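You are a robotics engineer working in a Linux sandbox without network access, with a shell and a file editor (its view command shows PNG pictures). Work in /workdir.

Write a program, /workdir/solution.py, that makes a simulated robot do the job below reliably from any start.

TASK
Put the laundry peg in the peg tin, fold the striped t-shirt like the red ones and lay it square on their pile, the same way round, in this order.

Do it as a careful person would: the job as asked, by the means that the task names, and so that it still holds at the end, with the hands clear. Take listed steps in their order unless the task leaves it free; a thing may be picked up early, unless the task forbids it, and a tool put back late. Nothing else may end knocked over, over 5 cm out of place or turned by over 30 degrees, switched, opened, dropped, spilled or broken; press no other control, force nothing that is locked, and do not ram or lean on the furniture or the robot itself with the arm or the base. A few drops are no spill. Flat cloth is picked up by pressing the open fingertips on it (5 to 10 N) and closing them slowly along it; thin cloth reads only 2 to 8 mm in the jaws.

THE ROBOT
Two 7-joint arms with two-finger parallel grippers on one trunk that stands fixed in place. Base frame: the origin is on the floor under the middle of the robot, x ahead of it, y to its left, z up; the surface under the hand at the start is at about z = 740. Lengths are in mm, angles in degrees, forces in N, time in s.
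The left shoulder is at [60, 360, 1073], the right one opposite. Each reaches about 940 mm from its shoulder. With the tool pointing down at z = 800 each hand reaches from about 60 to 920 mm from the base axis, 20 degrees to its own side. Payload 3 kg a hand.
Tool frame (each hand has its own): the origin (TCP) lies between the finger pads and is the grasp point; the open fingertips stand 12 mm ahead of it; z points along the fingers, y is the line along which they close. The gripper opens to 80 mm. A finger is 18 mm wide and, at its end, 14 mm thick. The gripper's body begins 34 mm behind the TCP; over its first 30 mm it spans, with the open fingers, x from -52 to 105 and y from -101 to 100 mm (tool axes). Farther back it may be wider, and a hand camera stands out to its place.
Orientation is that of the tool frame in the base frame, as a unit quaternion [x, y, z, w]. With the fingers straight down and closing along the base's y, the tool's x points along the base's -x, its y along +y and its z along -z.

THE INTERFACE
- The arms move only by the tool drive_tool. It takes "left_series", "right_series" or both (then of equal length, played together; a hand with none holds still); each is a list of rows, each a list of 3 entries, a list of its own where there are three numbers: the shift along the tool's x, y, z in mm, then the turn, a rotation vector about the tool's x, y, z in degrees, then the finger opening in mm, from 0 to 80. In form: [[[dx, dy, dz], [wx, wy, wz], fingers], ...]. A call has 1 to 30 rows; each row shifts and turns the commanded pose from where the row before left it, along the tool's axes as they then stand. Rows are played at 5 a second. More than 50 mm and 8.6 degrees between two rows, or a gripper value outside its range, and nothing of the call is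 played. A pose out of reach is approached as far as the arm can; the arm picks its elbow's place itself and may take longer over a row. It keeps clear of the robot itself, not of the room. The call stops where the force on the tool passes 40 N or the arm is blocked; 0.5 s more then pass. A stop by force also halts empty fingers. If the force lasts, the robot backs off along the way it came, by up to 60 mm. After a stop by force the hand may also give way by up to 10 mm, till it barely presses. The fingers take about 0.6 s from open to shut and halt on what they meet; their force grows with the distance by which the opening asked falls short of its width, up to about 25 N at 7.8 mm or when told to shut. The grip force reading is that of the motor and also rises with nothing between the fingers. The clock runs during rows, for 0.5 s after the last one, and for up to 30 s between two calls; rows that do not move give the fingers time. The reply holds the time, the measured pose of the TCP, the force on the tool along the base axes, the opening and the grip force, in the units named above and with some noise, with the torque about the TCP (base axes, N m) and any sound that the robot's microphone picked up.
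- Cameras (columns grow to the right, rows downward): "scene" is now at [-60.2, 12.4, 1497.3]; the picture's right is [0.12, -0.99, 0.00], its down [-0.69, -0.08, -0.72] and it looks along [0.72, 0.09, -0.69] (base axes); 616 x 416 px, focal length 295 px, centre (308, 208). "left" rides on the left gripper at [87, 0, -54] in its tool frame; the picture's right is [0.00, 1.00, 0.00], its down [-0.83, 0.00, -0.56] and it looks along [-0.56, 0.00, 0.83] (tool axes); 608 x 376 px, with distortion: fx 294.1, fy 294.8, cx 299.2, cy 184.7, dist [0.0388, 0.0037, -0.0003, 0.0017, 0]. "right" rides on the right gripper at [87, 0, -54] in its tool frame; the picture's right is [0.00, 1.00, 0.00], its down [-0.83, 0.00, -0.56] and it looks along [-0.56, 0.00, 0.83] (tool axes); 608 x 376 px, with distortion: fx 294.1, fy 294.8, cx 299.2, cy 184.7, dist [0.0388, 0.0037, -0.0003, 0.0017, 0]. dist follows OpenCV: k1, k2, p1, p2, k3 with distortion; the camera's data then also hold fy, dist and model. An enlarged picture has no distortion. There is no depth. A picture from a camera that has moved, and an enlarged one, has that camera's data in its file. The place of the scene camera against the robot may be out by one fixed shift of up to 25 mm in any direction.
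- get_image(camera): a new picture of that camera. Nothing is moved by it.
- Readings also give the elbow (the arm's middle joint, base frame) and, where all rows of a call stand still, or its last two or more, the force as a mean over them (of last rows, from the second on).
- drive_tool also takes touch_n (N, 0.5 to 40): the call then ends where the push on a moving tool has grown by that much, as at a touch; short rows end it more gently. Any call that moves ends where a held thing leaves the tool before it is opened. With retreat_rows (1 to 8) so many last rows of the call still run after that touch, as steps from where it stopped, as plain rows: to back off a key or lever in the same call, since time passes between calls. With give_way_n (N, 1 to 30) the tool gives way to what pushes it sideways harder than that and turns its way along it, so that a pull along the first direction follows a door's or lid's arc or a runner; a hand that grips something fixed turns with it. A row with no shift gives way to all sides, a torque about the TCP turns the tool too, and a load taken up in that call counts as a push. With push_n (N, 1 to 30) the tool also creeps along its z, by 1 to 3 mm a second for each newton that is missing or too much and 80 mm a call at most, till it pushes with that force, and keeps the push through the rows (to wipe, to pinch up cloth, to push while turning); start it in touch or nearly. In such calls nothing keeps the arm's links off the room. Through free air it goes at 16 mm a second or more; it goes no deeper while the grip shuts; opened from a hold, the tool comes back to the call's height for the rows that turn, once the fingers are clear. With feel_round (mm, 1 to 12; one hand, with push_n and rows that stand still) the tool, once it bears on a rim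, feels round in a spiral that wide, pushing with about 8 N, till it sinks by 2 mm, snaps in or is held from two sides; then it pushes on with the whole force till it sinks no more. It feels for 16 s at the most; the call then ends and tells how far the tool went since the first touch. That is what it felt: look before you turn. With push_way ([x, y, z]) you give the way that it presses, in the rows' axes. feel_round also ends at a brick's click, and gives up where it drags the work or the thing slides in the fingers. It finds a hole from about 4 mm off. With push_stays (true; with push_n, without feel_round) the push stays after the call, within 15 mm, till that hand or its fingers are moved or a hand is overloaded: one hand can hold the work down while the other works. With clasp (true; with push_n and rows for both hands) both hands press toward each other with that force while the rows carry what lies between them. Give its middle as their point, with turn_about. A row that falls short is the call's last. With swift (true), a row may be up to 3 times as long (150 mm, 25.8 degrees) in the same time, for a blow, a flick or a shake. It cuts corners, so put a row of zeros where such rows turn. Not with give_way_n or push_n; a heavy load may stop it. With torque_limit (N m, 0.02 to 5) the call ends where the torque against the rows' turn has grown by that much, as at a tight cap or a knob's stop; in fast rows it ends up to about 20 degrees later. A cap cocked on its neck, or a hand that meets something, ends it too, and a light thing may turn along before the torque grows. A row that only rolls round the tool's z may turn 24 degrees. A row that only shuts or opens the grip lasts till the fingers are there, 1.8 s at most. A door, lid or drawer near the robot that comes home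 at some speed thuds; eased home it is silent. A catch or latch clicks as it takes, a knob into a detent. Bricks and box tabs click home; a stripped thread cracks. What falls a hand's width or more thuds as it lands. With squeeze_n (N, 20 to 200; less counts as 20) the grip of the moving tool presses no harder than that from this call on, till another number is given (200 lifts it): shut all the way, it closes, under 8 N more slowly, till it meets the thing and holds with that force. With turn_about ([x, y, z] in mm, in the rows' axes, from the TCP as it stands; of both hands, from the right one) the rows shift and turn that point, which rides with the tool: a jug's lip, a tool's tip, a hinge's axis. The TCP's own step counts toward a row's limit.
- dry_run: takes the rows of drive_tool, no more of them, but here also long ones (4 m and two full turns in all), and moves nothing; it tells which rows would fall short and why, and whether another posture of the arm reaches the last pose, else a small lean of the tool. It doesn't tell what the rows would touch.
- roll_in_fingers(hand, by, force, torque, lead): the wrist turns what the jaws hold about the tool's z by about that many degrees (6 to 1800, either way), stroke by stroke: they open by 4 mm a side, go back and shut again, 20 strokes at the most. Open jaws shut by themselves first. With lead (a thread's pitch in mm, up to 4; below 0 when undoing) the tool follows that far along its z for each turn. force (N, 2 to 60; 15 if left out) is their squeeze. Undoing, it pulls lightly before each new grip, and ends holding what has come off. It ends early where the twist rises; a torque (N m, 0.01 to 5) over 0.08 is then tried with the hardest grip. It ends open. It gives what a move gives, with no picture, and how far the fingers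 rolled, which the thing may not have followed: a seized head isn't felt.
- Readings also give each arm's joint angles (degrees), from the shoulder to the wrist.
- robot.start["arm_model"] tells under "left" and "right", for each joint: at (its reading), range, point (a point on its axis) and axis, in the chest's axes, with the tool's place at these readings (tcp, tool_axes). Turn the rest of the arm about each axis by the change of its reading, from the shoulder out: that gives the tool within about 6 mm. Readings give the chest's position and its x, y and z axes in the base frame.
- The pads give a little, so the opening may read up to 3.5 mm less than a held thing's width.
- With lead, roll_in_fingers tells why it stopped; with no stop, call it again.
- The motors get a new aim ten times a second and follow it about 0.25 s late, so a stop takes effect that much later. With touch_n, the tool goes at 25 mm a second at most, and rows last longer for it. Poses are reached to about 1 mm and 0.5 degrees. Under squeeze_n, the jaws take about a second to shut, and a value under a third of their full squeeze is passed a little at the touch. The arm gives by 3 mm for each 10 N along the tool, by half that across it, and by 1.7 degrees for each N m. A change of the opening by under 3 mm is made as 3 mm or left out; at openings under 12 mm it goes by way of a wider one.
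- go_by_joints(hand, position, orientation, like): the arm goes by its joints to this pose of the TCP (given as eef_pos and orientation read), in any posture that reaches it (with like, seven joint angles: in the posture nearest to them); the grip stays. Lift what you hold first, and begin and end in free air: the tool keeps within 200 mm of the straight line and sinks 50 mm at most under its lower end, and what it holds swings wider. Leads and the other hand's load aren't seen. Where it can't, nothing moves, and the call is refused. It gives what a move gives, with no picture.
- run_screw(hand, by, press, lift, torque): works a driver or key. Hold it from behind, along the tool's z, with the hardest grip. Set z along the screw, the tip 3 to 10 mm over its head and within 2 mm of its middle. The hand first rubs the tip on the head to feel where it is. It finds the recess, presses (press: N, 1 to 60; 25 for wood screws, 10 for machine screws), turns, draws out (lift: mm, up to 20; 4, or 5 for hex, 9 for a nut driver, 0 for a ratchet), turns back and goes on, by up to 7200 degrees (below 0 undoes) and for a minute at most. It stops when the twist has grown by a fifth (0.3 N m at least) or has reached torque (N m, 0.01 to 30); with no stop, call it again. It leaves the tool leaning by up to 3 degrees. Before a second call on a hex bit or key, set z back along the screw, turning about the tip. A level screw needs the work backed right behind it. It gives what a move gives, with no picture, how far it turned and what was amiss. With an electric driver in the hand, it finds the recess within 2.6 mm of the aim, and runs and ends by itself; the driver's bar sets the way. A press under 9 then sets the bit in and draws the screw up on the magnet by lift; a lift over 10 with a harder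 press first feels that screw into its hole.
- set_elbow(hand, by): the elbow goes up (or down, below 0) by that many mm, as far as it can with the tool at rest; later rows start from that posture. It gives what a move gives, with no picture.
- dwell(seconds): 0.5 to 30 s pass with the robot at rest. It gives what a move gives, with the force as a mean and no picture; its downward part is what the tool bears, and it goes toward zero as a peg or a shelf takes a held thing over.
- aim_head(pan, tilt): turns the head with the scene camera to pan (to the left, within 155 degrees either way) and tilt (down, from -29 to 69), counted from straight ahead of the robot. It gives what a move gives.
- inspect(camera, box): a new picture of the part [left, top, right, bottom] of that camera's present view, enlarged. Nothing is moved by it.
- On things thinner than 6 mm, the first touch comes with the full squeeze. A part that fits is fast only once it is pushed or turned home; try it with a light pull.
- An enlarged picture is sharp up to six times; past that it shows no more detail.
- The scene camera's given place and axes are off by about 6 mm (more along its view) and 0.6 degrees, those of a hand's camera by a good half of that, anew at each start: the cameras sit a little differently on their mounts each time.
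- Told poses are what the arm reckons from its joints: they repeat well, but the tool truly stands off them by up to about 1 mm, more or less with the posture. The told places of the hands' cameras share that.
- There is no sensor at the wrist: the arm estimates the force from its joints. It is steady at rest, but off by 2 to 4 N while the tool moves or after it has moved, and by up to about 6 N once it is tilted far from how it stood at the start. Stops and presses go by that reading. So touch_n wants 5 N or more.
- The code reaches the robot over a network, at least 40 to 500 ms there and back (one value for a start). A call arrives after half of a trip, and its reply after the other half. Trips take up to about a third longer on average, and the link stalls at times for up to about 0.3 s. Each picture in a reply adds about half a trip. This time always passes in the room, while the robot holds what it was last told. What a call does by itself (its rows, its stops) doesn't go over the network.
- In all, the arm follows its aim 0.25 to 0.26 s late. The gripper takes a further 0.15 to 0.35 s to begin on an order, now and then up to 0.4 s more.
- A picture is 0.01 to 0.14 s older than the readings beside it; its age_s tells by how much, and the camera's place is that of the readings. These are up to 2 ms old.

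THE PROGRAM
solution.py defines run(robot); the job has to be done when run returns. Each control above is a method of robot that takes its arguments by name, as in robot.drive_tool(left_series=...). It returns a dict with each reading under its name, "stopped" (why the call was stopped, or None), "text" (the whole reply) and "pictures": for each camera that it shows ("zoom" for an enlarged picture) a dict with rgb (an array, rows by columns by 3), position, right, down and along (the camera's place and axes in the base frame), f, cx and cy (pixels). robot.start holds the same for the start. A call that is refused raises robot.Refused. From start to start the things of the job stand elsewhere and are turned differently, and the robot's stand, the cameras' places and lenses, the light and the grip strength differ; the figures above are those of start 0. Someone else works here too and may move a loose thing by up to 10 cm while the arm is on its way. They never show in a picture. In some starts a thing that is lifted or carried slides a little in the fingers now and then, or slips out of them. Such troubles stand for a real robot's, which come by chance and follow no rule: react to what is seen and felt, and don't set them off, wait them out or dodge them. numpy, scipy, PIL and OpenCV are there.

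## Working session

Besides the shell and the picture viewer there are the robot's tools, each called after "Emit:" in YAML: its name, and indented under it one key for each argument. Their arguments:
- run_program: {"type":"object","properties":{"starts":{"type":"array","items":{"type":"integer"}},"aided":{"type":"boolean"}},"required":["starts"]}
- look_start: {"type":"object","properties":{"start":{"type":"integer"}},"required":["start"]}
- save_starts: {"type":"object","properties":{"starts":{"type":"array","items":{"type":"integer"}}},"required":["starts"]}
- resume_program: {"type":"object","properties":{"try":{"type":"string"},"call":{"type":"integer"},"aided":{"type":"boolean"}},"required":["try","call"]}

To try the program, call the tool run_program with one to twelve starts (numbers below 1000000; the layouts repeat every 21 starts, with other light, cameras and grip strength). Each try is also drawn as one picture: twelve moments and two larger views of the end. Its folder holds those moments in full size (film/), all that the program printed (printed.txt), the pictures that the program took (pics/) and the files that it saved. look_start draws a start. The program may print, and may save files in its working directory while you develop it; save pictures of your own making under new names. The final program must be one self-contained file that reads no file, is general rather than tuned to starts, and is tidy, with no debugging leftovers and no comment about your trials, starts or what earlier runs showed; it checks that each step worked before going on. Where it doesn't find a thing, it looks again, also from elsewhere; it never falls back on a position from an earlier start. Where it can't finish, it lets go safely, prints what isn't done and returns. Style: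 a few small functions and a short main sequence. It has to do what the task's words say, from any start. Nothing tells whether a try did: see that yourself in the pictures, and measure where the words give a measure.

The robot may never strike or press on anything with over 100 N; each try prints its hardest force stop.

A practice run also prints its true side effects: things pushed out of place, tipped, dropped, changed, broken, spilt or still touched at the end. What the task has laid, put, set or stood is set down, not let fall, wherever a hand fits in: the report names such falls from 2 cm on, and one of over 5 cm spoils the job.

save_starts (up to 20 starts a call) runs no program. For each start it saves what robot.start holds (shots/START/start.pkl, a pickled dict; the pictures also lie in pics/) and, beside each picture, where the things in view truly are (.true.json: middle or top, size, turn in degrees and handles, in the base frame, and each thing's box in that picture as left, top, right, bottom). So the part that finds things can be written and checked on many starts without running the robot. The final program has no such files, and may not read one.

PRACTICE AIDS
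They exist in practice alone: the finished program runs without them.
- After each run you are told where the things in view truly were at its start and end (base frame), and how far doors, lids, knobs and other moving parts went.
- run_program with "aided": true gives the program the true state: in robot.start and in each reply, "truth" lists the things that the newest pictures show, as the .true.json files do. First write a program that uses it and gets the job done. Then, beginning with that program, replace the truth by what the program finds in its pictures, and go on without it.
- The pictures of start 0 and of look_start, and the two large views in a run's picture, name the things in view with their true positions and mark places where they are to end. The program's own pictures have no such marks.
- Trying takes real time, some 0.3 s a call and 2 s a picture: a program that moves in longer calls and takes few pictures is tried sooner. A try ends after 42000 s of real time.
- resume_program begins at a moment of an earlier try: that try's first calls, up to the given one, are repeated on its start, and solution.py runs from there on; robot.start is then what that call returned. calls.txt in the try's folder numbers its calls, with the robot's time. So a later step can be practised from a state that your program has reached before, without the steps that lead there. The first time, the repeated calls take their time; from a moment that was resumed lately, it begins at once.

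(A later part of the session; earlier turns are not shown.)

View /workdir/pics/pk.png

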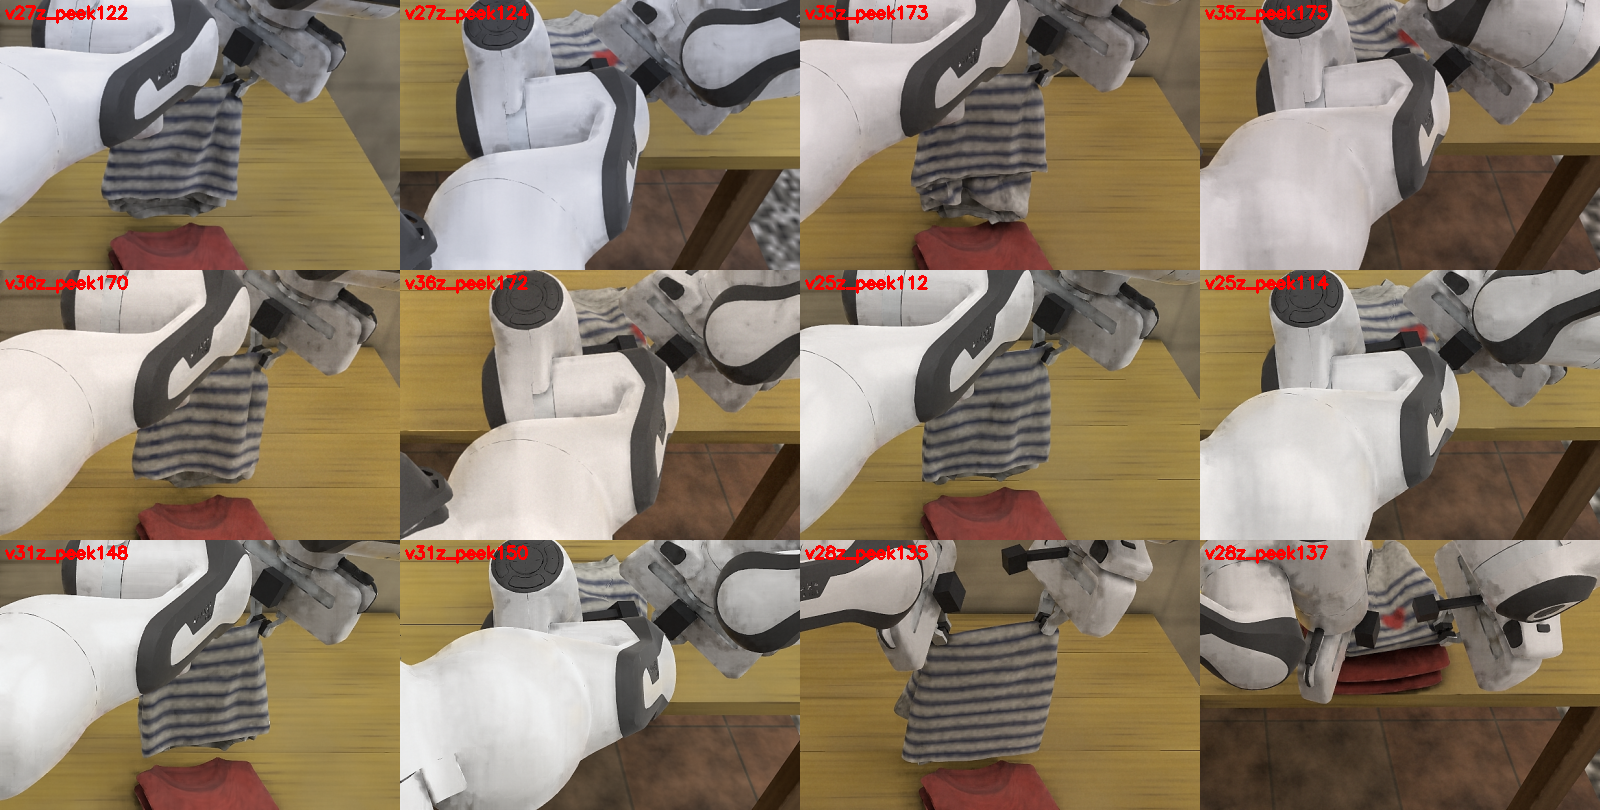

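```bash
cd /workdir; wc -l src/*.py; cat src/a_head.py src/b_see.py
```

```text
   54 src/a_head.py
  309 src/b_see.py
  203 src/c_move.py
  655 src/d_job.py
 1221 total
"""Put the peg in the tin, then fold the striped t-shirt and lay it on the pile of red ones.

Lengths are in mm and angles in degrees, in the robot's base frame. Places on the shirt are
given as (u, v): u across from its centre line, v from the hem toward the collar.
"""
from collections import namedtuple

import cv2
import numpy as np
from scipy.spatial.transform import Rotation

TABLE = 740.0                      # height of the table top
TIPS = 12.0                        # the fingertips stand this far ahead of the TCP
SIDE = {'left': 1, 'right': -1}
OTHER = {'left': 'right', 'right': 'left'}
CAMERA = np.array([87.0, 0.0, -54.0])
HALF_OUTLINE = [(0, 0), (160, 0), (158, 252), (203, 246), (247, 325), (147, 385), (45, 424), (0, 412)]
OUTLINE = np.array(HALF_OUTLINE + [(-u, v) for u, v in HALF_OUTLINE[-2:0:-1]], float)
LENGTH, YOKE = 424.0, 320.0        # the shirt is plain from the yoke to the collar
CORNERS = {'hem': np.array([160.0, 0.0]), 'sleeve': np.array([247.0, 325.0])}
POINTING = {'hem': np.array([0.707, -0.707]), 'sleeve': np.array([0.975, 0.222])}
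FOLDED = (229.0, 189.0)            # length and width of a folded shirt
PILE_TOP = TABLE + 42
GRIPS = {'hem': np.array([137.0, 18.0]), 'sleeve': np.array([175.0, 348.0])}      # where one side is held
CREASE = 90.0                      # the u at which the sides are folded in
APART = 150.0                      # how near to each other the hands can work
MISFIT = 0.43                      # a picture of the hanging shirt that is explained worse isn't trusted
PATIENCE = 1000.0                  # seconds after which nothing is begun anew


class Trouble(Exception):
    """A step did not work."""


class Slip(Trouble):
    """A hand that should hold something is empty."""


def unit(v):
    return np.asarray(v, float) / (np.linalg.norm(v) + 1e-9)


def heading(v):
    return np.degrees(np.arctan2(v[1], v[0]))


def way(angle):
    return np.array([np.cos(np.radians(angle)), np.sin(np.radians(angle))])


def wrap(angle, period=360):
    return (angle + period / 2) % period - period / 2


# ---------------------------------------------------------------- seeing

def project(picture, points):
    d = np.asarray(points, float) - picture['position']
    depth = np.maximum(d @ picture['along'], 1.0)
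    x, y = d @ picture['right'] / depth, d @ picture['down'] / depth
    if 'dist' in picture:
        k1, k2, p1, p2, _ = picture['dist']
        r2 = x * x + y * y
        gain = 1 + k1 * r2 + k2 * r2 * r2
        x, y = (x * gain + 2 * p1 * x * y + p2 * (r2 + 2 * x * x),
                y * gain + p1 * (r2 + 2 * y * y) + 2 * p2 * x * y)
    return picture['cx'] + picture['f'] * x, picture['cy'] + picture.get('fy', picture['f']) * y


def disc(size):
    return cv2.getStructuringElement(cv2.MORPH_ELLIPSE, (size, size))


def morph(mask, how, size):
    return cv2.morphologyEx(mask.astype(np.uint8), how, disc(size)) > 0


def blur(image, sigma):
    return cv2.GaussianBlur(image.astype(np.float32), (0, 0), sigma)


def distance_to(view, mask):
    return np.minimum(cv2.distanceTransform((~mask).astype(np.uint8), cv2.DIST_L2, 3), 9999) * view.res


class View:
    """A picture redrawn on a level plane (or on an upright one, with x as the height), and its colours."""

    def __init__(self, picture, low, high, level, res=2.0, upright=False):
        self.low, self.res, self.level, self.eye = np.array(low, float), res, level, np.array(picture['position'])
        self.x, self.y = np.meshgrid(np.arange(low[0], high[0], res), np.arange(low[1], high[1], res), indexing='ij')
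        plane = [self.x, self.y, np.full_like(self.x, level)]
        col, row = project(picture, np.stack(plane[::-1] if upright else plane, -1))
        rows, cols = picture['rgb'].shape[:2]
        self.seen = (col > 1) & (col < cols - 2) & (row > 1) & (row < rows - 2)
        if 'dist' in picture:
            self.seen &= (row < 258) | (np.abs(col - 300) < 70)       # the open fingers hide the rest
        self.rgb = cv2.remap(picture['rgb'], col.astype(np.float32), row.astype(np.float32), cv2.INTER_LINEAR)
        bright = np.log(blur(self.rgb, 1.2 / res) + 4)
        red, blue = bright[..., 0] - bright[..., 1], bright[..., 2] - bright[..., 1]
        wood = self.seen & (blue < -0.3) & (red < 0.33)
        if wood.sum() < 200:
            raise Trouble('the table is not in view')
        red, blue = red - np.median(red[wood]), blue - np.median(blue[wood])
        self.light = bright[..., 1]
        self.table = self.seen & (blue < 0.12) & (np.abs(red) < 0.12)
        self.red = self.seen & (blue > 0.2) & (red > 0.3)
        self.top = self.seen & self.hull(morph(self.table | self.red, cv2.MORPH_OPEN, self.size(24)))
        x, y = self.points(self.top | morph(self.table, cv2.MORPH_OPEN, self.size(14))).T
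        near = upright | ((self.x < x.max() + 60) & (self.y > y.min() - 60) & (self.y < y.max() + 60))
        self.cloth = self.seen & near & (blue > 0.29) & (red < -0.045) & (red > -0.42)
        self.blue = self.top & (blue > 0.5) & (red < -0.42)
        self.beige = self.top & (blue > 0.14) & (blue < 0.42) & (red > -0.07) & (red < 0.13)

    def hull(self, mask):
        corners = [cv2.findNonZero(blob.astype(np.uint8)) for blob in self.blobs(mask, 6000)]
        if not corners:
            raise Trouble('the table is not in view')
        return cv2.fillConvexPoly(np.zeros(mask.shape, np.uint8), cv2.convexHull(np.vstack(corners)), 1) > 0

    def points(self, mask):
        return np.stack([self.x[mask], self.y[mask]], -1)

    def pixels(self, points):
        return (np.asarray(points) - self.low) / self.res

    def at(self, image, points):
        index = np.clip(np.rint(self.pixels(points)).astype(int), 0, np.array(image.shape[:2]) - 1)
        return image[index[..., 0], index[..., 1]]

    def footprint(self, mask, below):
        """What is left of a thick thing's mask without its sides, which reach this far below the view's level."""
        gain = (self.eye[2] - self.level) / (self.eye[2] - self.level + below)
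        return mask & self.at(mask, self.eye[:2] + gain * (np.stack([self.x, self.y], -1) - self.eye[:2]))

    def size(self, mm):
        return int(mm / self.res) // 2 * 2 + 1

    def blobs(self, mask, least):
        """The mask's connected parts of at least this area, the largest first, with their holes filled."""
        contours, _ = cv2.findContours(mask.astype(np.uint8), cv2.RETR_EXTERNAL, cv2.CHAIN_APPROX_SIMPLE)
        contours = sorted(contours, key=cv2.contourArea, reverse=True)
        return [cv2.drawContours(np.zeros(mask.shape, np.uint8), [c], -1, 1, -1) > 0
                for c in contours if cv2.contourArea(c) * self.res ** 2 >= least]

    def shirt(self, allowed=True):
        mask = self.cloth & allowed & ~morph(self.blue, cv2.MORPH_DILATE, self.size(8))
        mask = morph(morph(mask, cv2.MORPH_CLOSE, self.size(6)), cv2.MORPH_OPEN, self.size(10))
        stripes = np.abs(self.stripes(mask)) > 0.5
        found = [b for b in self.blobs(mask, 1500) if (b & stripes).sum() > 0.15 * b.sum()]
        if not found:
            raise Trouble('the striped t-shirt is not in view')
        return found[0]

    def stripes(self, mask):
        """Per pixel a complex number: 0 on plain cloth, else of size 1 at twice the heading across the stripes."""
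        inner = morph(mask, cv2.MORPH_ERODE, self.size(10))
        along_x, along_y = np.gradient(blur(self.light, 2 / self.res), self.res)
        twice = inner * (along_x + 1j * along_y) ** 2
        sigma = 9 / self.res
        mean = (blur(twice.real, sigma) + 1j * blur(twice.imag, sigma)) / (blur(inner, sigma) + 0.05)
        return mask * mean / np.maximum(np.abs(mean), 0.0008)


Box = namedtuple('Box', 'centre length width angle')


def box_round(points):
    """The smallest rectangle round the points; angle is the heading of its long side."""
    centre, (a, b), angle = cv2.minAreaRect(points.astype(np.float32))
    return Box(np.array(centre), max(a, b), min(a, b), wrap(angle if a >= b else angle + 90, 180))


def larger_things(view):
    return morph(view.cloth & ~view.beige, cv2.MORPH_OPEN, view.size(14)) | view.red | view.blue


def find_peg(view):
    mask = view.beige & ~morph(larger_things(view), cv2.MORPH_DILATE, view.size(8))
    mask = morph(morph(mask, cv2.MORPH_CLOSE, view.size(7)), cv2.MORPH_OPEN, view.size(7))
    for blob in view.blobs(mask, 400):
        box = box_round(view.points(blob))
        rim = morph(blob, cv2.MORPH_DILATE, view.size(24)) & ~morph(blob, cv2.MORPH_DILATE, view.size(10))
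        if 55 < box.length < 115 and box.width < 42 and view.table[rim & view.top].mean() > 0.5:
            return box
    return None


def find_box(view, mask, length, width):
    """The patch of this colour that has about this size."""
    for blob in view.blobs(morph(mask, cv2.MORPH_CLOSE, view.size(8)), 0.5 * length * width):
        box = box_round(view.points(blob))
        if box.length < length + 90 and box.width < width + 90:
            return box
    return None


def find_edge(view):
    """How far ahead the table begins."""
    return float(np.percentile([view.x[column.argmax(), 0] for column in view.top.T if column.any()], 30))


class Lie:
    """How the flat shirt lies: where its hem's middle is and which way its collar points."""

    def __init__(self, origin, angle):
        self.origin, self.angle = np.array(origin, float), angle
        self.axes = np.array([way(angle - 90), way(angle)])
        self.far = 1.0 if self.axes[0, 0] > 0 else -1.0       # the sign of u on the side away from the robot

    def place(self, own):
        return self.origin + np.asarray(own, float) @ self.axes

    def own(self, points):
        return (np.asarray(points) - self.origin) @ self.axes.T


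def along_outline(corners, step=6.0):
    """Points along a chain of corners, and the unit normals there."""
    points, normals = [], []
    for a, b in zip(corners, corners[1:]):
        a, b = np.array(a, float), np.array(b, float)
        for share in np.arange(step / 2, np.linalg.norm(b - a), step):
            points.append(a + share * unit(b - a))
            normals.append(unit([b[1] - a[1], a[0] - b[0]]))
    return np.array(points), np.array(normals)


def rim_of(view, mask):
    """The mask's outline, where it is really seen against something else."""
    hidden = morph(~view.top, cv2.MORPH_DILATE, 5)
    return mask & ~morph(mask, cv2.MORPH_ERODE, 3) & ~hidden


def corner_lie(points, lie, part):
    """How the shirt lies, judging by its far hem corner or sleeve tip alone; lie is a rough guess."""
    out = POINTING[part] * [lie.far, 1] @ lie.axes
    tip = points[np.argmax(points @ out)]
    inner = points[np.linalg.norm(points - tip, axis=1) < 70].mean(0)
    angle = lie.angle + np.clip(wrap(heading(tip - inner) - heading(out)), -25, 25)
    return Lie(tip + 3 * out - Lie((0, 0), angle).place(CORNERS[part] * [lie.far, 1]), angle)


def flatness(view, mask, lies):
    """How much of the far half's outline is where it should be, going by its two corners."""
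    far = lies['hem'].far
    own = np.array([corner * [far, 1] for corner in CORNERS.values()])
    seen = np.array([lies[part].place(corner) for part, corner in zip(CORNERS, own)])
    angle = 90 + heading(seen[1] - seen[0]) - heading(own[1] - own[0])
    lie = Lie(seen.mean(0) - Lie((0, 0), angle).place(own.mean(0)), wrap(angle))
    outline = lie.place(along_outline(HALF_OUTLINE[:-1])[0] * [far, 1])
    return np.mean(view.at(distance_to(view, rim_of(view, mask)), outline) < 14)


def near_crease(points, guess):
    """How the shirt lies, judging by its folded near side, and by how much that crease is crooked."""
    u, v = (guess.own(points) * [-guess.far, 1]).T
    rows = np.arange(40, 390, 20)
    edge = [u[np.abs(v - row) < 10].max(initial=0) for row in rows]
    line = np.polyfit(rows, edge, 1)
    hem, collar = (guess.place([guess.far * (CREASE + 3 - np.polyval(line, row)), row]) for row in (0, LENGTH))
    lie = Lie(hem, heading(collar - hem))
    u, v = lie.own(points).T
    start = np.percentile(v[u * lie.far < 20], 0.7)
    return Lie(lie.place([0, start]), lie.angle), np.abs(np.polyval(line, rows) - edge).max()


def outline_of(points, angle):
    """The rectangle round the partly folded shirt, whose length runs about this way."""
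    lie = Lie((0, 0), angle + wrap(box_round(points).angle - angle, 90))
    low, high = np.percentile(lie.own(points), [0.3, 99.7], axis=0)
    return Box(lie.place((low + high) / 2), *(high - low)[::-1], lie.angle)


def collar_heading(view, box):
    """Which end of the pile has the collar: its seam is dark and its neck is cut in."""
    u, v = Lie(box.centre, box.angle).own(np.stack([view.x, view.y], -1)).transpose(2, 0, 1)
    dark = np.maximum(0, blur(view.light, 7) - blur(view.light, 1))
    signs = [dark[(np.abs(u) < 40) & (np.abs(end * v - 58) < 24)].mean()
             + 0.02 * np.mean(~view.red[(np.abs(u) < 30) & (np.abs(end * v - box.length / 2 + 8) < 5)]) for end in (1, -1)]
    return wrap(box.angle + 180 * (signs[1] > signs[0]))


def overhang(packet, pile):
    """The most by which a corner of the folded shirt's outline is off the pile's edges."""
    signs = np.array([(1, 1), (1, -1), (-1, 1), (-1, -1)]) / 2
    corners = Lie(packet.centre, packet.angle).place(signs * [packet.width, packet.length])
    return np.abs(Lie(pile.centre, pile.angle).own(corners) - signs * FOLDED[::-1]).max()


def shows_heart(view, mask):
    return any(blob.sum() * view.res ** 2 < 2500 for blob in view.blobs(view.red & mask, 100))


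def farthest_tip(points, direction, inset=40, near=None):
    """A place to pinch just inside the part that reaches farthest in this direction, near a given place if any."""
    reach = points @ unit(direction)
    if near is not None:
        gaps = points - near
        reach -= 0.008 * (gaps @ way(heading(direction) + 90)) ** 2 + 999 * (np.linalg.norm(gaps, axis=1) > 110)
    return points[np.linalg.norm(points - points[np.argmax(reach)], axis=1) < inset].mean(0)


def pattern_at(own):
    """What the shirt has at these (u, v): 0 nothing, 1 stripes, 2 plain cloth."""
    pattern = cv2.fillPoly(np.zeros((400, 400), np.uint8), [np.rint(OUTLINE[:, ::-1] / 5 + 200).astype(np.int32)], 1)
    index = np.clip(np.rint(own / 5 + 200).astype(int), 0, 399)
    return pattern[index[..., 0], index[..., 1]] * (1 + (own[..., 1] > YOKE))


class Hang:
    """The shirt as it hangs taut between the hands, doubled over the line from one grip to the other.

    Places on it are (s, d): s from the left hand toward the right one, d down from that line.
    """

    def __init__(self, view, left, span):
        mask, self.span = view.shirt(), span
        self.grid = np.stack(np.meshgrid(np.arange(10, span, 14.0), np.arange(40, 450, 14.0)), -1).reshape(-1, 2)
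        pixels = left[[2, 1]] - self.grid[:, ::-1]
        self.stripes = view.at(view.stripes(mask), pixels)
        self.filled = view.at(mask, pixels)
        self.seen = self.filled & (view.at(view.top, pixels) | (np.abs(self.stripes) > 0.6))      # the wall is plain too
        self.front = shows_heart(view, mask)
        rim, normals = along_outline(np.vstack([OUTLINE, OUTLINE[:1]]), 25)
        spots = np.vstack([rim - 12 * normals, (rim - 55 * normals)[::2]])
        pairs = np.array([(a, b) for a in spots[spots[:, 0] > 0] for b in spots])
        nudges = (np.indices((3, 3, 3, 3)).reshape(4, -1).T - 1).reshape(-1, 2, 2)
        for step in (12, 6, 0):
            pairs = pairs[np.abs(np.linalg.norm(pairs[:, 0] - pairs[:, 1], axis=1) - min(0.93 * span, 490)) < 35]
            misfits = self.misfits(pairs)
            pairs = (pairs[np.argsort(misfits)[:5], None] + step * nudges).reshape(-1, 2, 2)
        self.misfit, self.ends = misfits.min(), pairs[0]
        self.grips = dict(zip(SIDE, self.ends))
        self.depth = self.grid[self.seen, 1].max()

    def own(self, ends, places, side):
        """The (u, v) that hang at these places, on one side of the line."""
        start, run = ends[..., 0, None, :], ends[..., 1, None, :] - ends[..., 0, None, :]
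        across = side * run[..., ::-1] * [1, -1] * self.span / (run ** 2).sum(-1, keepdims=True)
        return start + places[:, :1] / self.span * run + places[:, 1:] * across

    def misfits(self, pairs):
        """For each pair of grips, the share of the picture that it doesn't explain."""
        kinds, costs = [], []
        for side in (1, -1):
            kinds.append(pattern_at(self.own(pairs, self.grid, side)))
            run = (pairs[:, 1] - pairs[:, 0]) @ [-side, 1j]
            expected = (kinds[-1] == 1) * (run / np.abs(run))[:, None] ** 2
            costs.append(np.where(self.filled, 0.5 * np.abs(self.stripes - expected), 0.7))
        totals = [np.where(kinds[a] > 0, costs[a], np.where(kinds[b] > 0, costs[b], self.seen)).sum(1)
                  for a, b in ((0, 1), (1, 0))]
        return np.minimum(*totals) / max(self.seen.sum(), 1)

    def place(self, own):
        run = self.ends[1] - self.ends[0]
        across, along = Lie(self.ends[0], heading(run)).own(own)
        stretch = self.span / np.linalg.norm(run)
        return np.array([along * stretch, abs(across) / stretch])

    def layers(self, places):
        return sum((pattern_at(self.own(self.ends, places, side)) > 0).astype(int) for side in (1, -1))
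```

```bash
cd /workdir; cat src/c_move.py
```

```text
# ---------------------------------------------------------------- moving

Aim = namedtuple('Aim', 'place turn opening', defaults=[None])


def shoulder(hand):
    return np.array([60.0, 360.0 * SIDE[hand], 1073.0])


def outward(hand, place):
    return heading(np.asarray(place)[:2] - shoulder(hand)[:2])


def tilt(lean, toward):
    return Rotation.from_rotvec(lean * np.append(way(toward - 90), 0), degrees=True)


def upright(yaw, lean=0.0, toward=0.0):
    """Fingers down and closing across the heading yaw, then leant with their tips toward another heading."""
    return tilt(lean, toward) * Rotation.from_euler('z', yaw, degrees=True) * Rotation.from_quat([0, 1, 0, 0])


def stretch(hand, aim):
    """How far the wrist is from the shoulder; the arm is straight at about 715."""
    fingers = aim.turn.apply([0, 0, 1])
    d = aim.place - 207 * fingers - shoulder(hand)
    return np.hypot(d @ fingers, np.linalg.norm(d - (d @ fingers) * fingers) - 88)


def first_in_reach(hand, aims, limit):
    aims = list(aims)
    return next((a for a in aims if stretch(hand, a) < limit), None) or min(aims, key=lambda a: stretch(hand, a))


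def in_air(hand, place, yaw, opening=None, most=75):
    """The hand at this place, leaning outward no more than the reach asks for."""
    place = np.array(place, float)
    return first_in_reach(hand, (Aim(place, upright(yaw, lean, outward(hand, place)), opening)
                                 for lean in range(0, most + 1, 3)), 690)


def on_table(hand, spot, yaw):
    """The hand with both fingertips level on the table: it turns off the yaw asked if leaning isn't enough."""
    place, out = np.append(spot, TABLE + TIPS), outward(hand, spot)
    yaws = [out + np.clip(wrap(yaw - out), -limit, limit) for limit in range(180, -1, -10)]
    return first_in_reach(hand, (Aim(place, upright(yaw, lean, yaw + np.clip(wrap(out - yaw), -10, 10)))
                                 for yaw in yaws for lean in range(0, 21, 2)), 704)


def side_by_side(far, places):
    """Both hands close together, leaning away from each other; the far one has its camera toward the other."""
    near = OTHER[far]
    axis = heading(places[far] - places[near])
    duck = np.clip((places[near][2] - 830) / 5, 0, 15)          # the near wrist has to pass under the far arm
    leans = {far: [(apart, 0) for apart in range(-20, 0, 2)] + [(0, lean) for lean in range(0, 76, 2)],
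             near: [(20, lean) for lean in np.arange(duck, 76, 2)]}
    return {hand: first_in_reach(hand, (Aim(places[hand], tilt(lean, outward(hand, places[hand])) * upright(yaw, apart, yaw))
                                        for apart, lean in leans[hand]), 702)
            for hand, yaw in ((far, axis), (near, axis + 30 * SIDE[far]))}


def farthest_x(hand, y, radius):
    return shoulder(hand)[0] + np.sqrt(radius ** 2 - (y - shoulder(hand)[1]) ** 2)


def raised(aim, by, opening=None):
    return Aim(aim.place + [0, 0, by], aim.turn, opening)


def looking_at(hand, spot, height, yaw=0.0):
    """The hand with its camera this high over the table and looking down at the spot."""
    def aim(lean):
        turn = upright(yaw, -lean, yaw)
        ray = turn.apply([-0.40, 0, 0.92])
        return Aim(np.append(spot, TABLE) + ray * height / ray[2] - turn.apply(CAMERA), turn, 80)
    return first_in_reach(hand, map(aim, np.arange(min(15, (height - 170) / 20), -31, -3)), 690)


def between(start, end, step):
    """The aims of the hands, row by row, on their straight way from start to end."""
    shift = {hand: end[hand].place - start[hand].place for hand in end}
    turn = {hand: (start[hand].turn.inv() * end[hand].turn).as_rotvec(degrees=True) for hand in end}
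    swing = 17.0 if step > 50 else 8.4
    count = int(max(max(np.linalg.norm(shift[hand]) / step, np.linalg.norm(turn[hand]) / swing) for hand in end)) + 1
    return [{hand: Aim(start[hand].place + share * shift[hand],
                       start[hand].turn * Rotation.from_rotvec(share * turn[hand], degrees=True), end[hand].opening)
             for hand in end} for share in np.arange(1, count + 1) / count]


class Arms:
    def __init__(self, robot):
        self.robot, self.readings = robot, dict(robot.start)
        self.opening = {hand: 80.0 for hand in SIDE}
        self.camera = robot.start['pictures']['scene']
        self.newest = 'left'           # the hand that pinched last

    def call(self, control, **arguments):
        reply = getattr(self.robot, control)(**arguments)
        self.readings.update(reply)
        return reply

    def now(self, hand):
        return Aim(np.array(self.readings[hand + '_eef_pos']), Rotation.from_quat(self.readings[hand + '_orientation']))

    def width(self, hand):
        return self.readings[hand + '_width']

    def holds(self, hand):
        return self.opening[hand] == 0 and self.width(hand) > 0.9 and self.readings[hand + '_grasp_force'] > 1.2

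    def late(self):
        return self.readings['time_s'] > PATIENCE

    def holding(self):
        return [hand for hand in SIDE if self.holds(hand)]

    def play(self, stations, **options):
        """One call that takes the hands to these stations, a row for each. Returns why it was stopped, if it was."""
        series = {}
        for hand in stations[0]:
            aims = [self.now(hand)] + [station[hand] for station in stations]
            series[hand + '_series'] = [[at.turn.inv().apply(to.place - at.place).tolist(),
                                         (at.turn.inv() * to.turn).as_rotvec(degrees=True).tolist(), to.opening]
                                        for at, to in zip(aims, aims[1:])]
        return self.call('drive_tool', **series, **options)['stopped']

    def move(self, paths, step=47.0, rest=0, **options):
        """Take the hands together through their aims. Returns whether a touch that was asked for ended it."""
        paths = {hand: [path] if isinstance(path, Aim) else path for hand, path in paths.items()}
        todo = [{hand: self.now(hand) for hand in paths}]
        for leg in range(max(map(len, paths.values())) + rest):
            aims = {hand: path[min(leg, len(path) - 1)] for hand, path in paths.items()}
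            self.opening.update({hand: float(aim.opening) for hand, aim in aims.items() if aim.opening is not None})
            todo += between(todo[-1], {hand: aim._replace(opening=self.opening[hand]) for hand, aim in aims.items()}, step)
        if step > 50:
            options['swift'] = True
        del todo[0]
        while todo:
            stopped = self.play((between({h: self.now(h) for h in paths}, todo[0], step) + todo[1:])[:30], **options)
            if stopped and 'touch_n' in options and 'asked' in stopped:
                return True
            if stopped:
                raise (Slip if 'held thing left' in stopped else Trouble)(stopped)
            gaps = [sum(np.linalg.norm(aims[h].place - self.now(h).place) for h in paths) for aims in todo[:30]]
            cut_short = len(paths) > 1 and 'push_n' not in options and gaps[-1] > 14      # one arm waited for the other
            del todo[:np.argmin(gaps) + 1 if cut_short else 30]
        return False

    def travel(self, paths):
        """A brisk move through free air."""
        self.move(paths, step=95.0, rest=1)

    def carry(self, paths, **options):
        """A move that checks that every hand that was shut still holds something afterwards."""
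        touched = self.move(paths, **options)
        if any(self.opening[hand] == 0 and not self.holds(hand) for hand in paths):
            raise Slip('it slipped out of the fingers')
        return touched

    def pinch(self, aims, opening, height, inward=None):
        """Press the open fingertips on cloth that is this high at most, and shut them along it.

        At an edge, the finger that is farther inward stays where it is. A hand that misses tries once more.
        """
        inward = {hand: np.append(inward[hand] if inward else (0, 0), 0) for hand in aims}
        for approach in ((65, 65, 25, 0), (20, 20, 0)):
            self.move({hand: [raised(aim, height + z, opening) for z in approach] for hand, aim in aims.items()}, step=95)
            paths = {hand: [self.now(hand)] * (3 + int(height / 2.6)) for hand in aims}
            self.move({hand: path + [Aim(path[0].place + opening / 2 * inward[hand], path[0].turn, 0)]
                       for hand, path in paths.items()}, push_n=7)
            if not all(map(self.holds, aims)):
                self.call('dwell', seconds=0.5)
            self.newest = list(aims)[-1]
            aims = {hand: aim._replace(place=aim.place + 4 * inward[hand]) for hand, aim in aims.items() if not self.holds(hand)}
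            opening += 10
            if not aims:
                return
        raise Slip('the fingers took no cloth')

    def unwind(self, hand, aim):
        """Go there with the elbow up again, if it has drifted to where it gets in the other arm's way."""
        if np.abs(self.readings[hand + '_joint angles'][2:5:2]).max() > 25:
            try:
                self.call('go_by_joints', hand=hand, position=aim.place.tolist(), orientation=aim.turn.as_quat().tolist(),
                          like=[-26, -35, 0, 150, 0, 60, -26])
            except self.robot.Refused:
                pass

    def picture(self, camera):
        return self.call('get_image', camera=camera)['pictures'][camera]

    def turn_head(self, pan, tilt):
        self.call('aim_head', pan=pan, tilt=tilt)
        self.camera = self.picture('scene')

    def scene(self, corners):
        """The scene camera's enlarged picture of the room between these points."""
        col, row = project(self.camera, corners)
        rows, cols = self.camera['rgb'].shape[:2]
        box = np.clip([col.min(), row.min(), col.max(), row.max()], 0, [cols, rows] * 2)
        return self.call('inspect', camera='scene', box=box.astype(int).tolist())['pictures']['zoom']
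```

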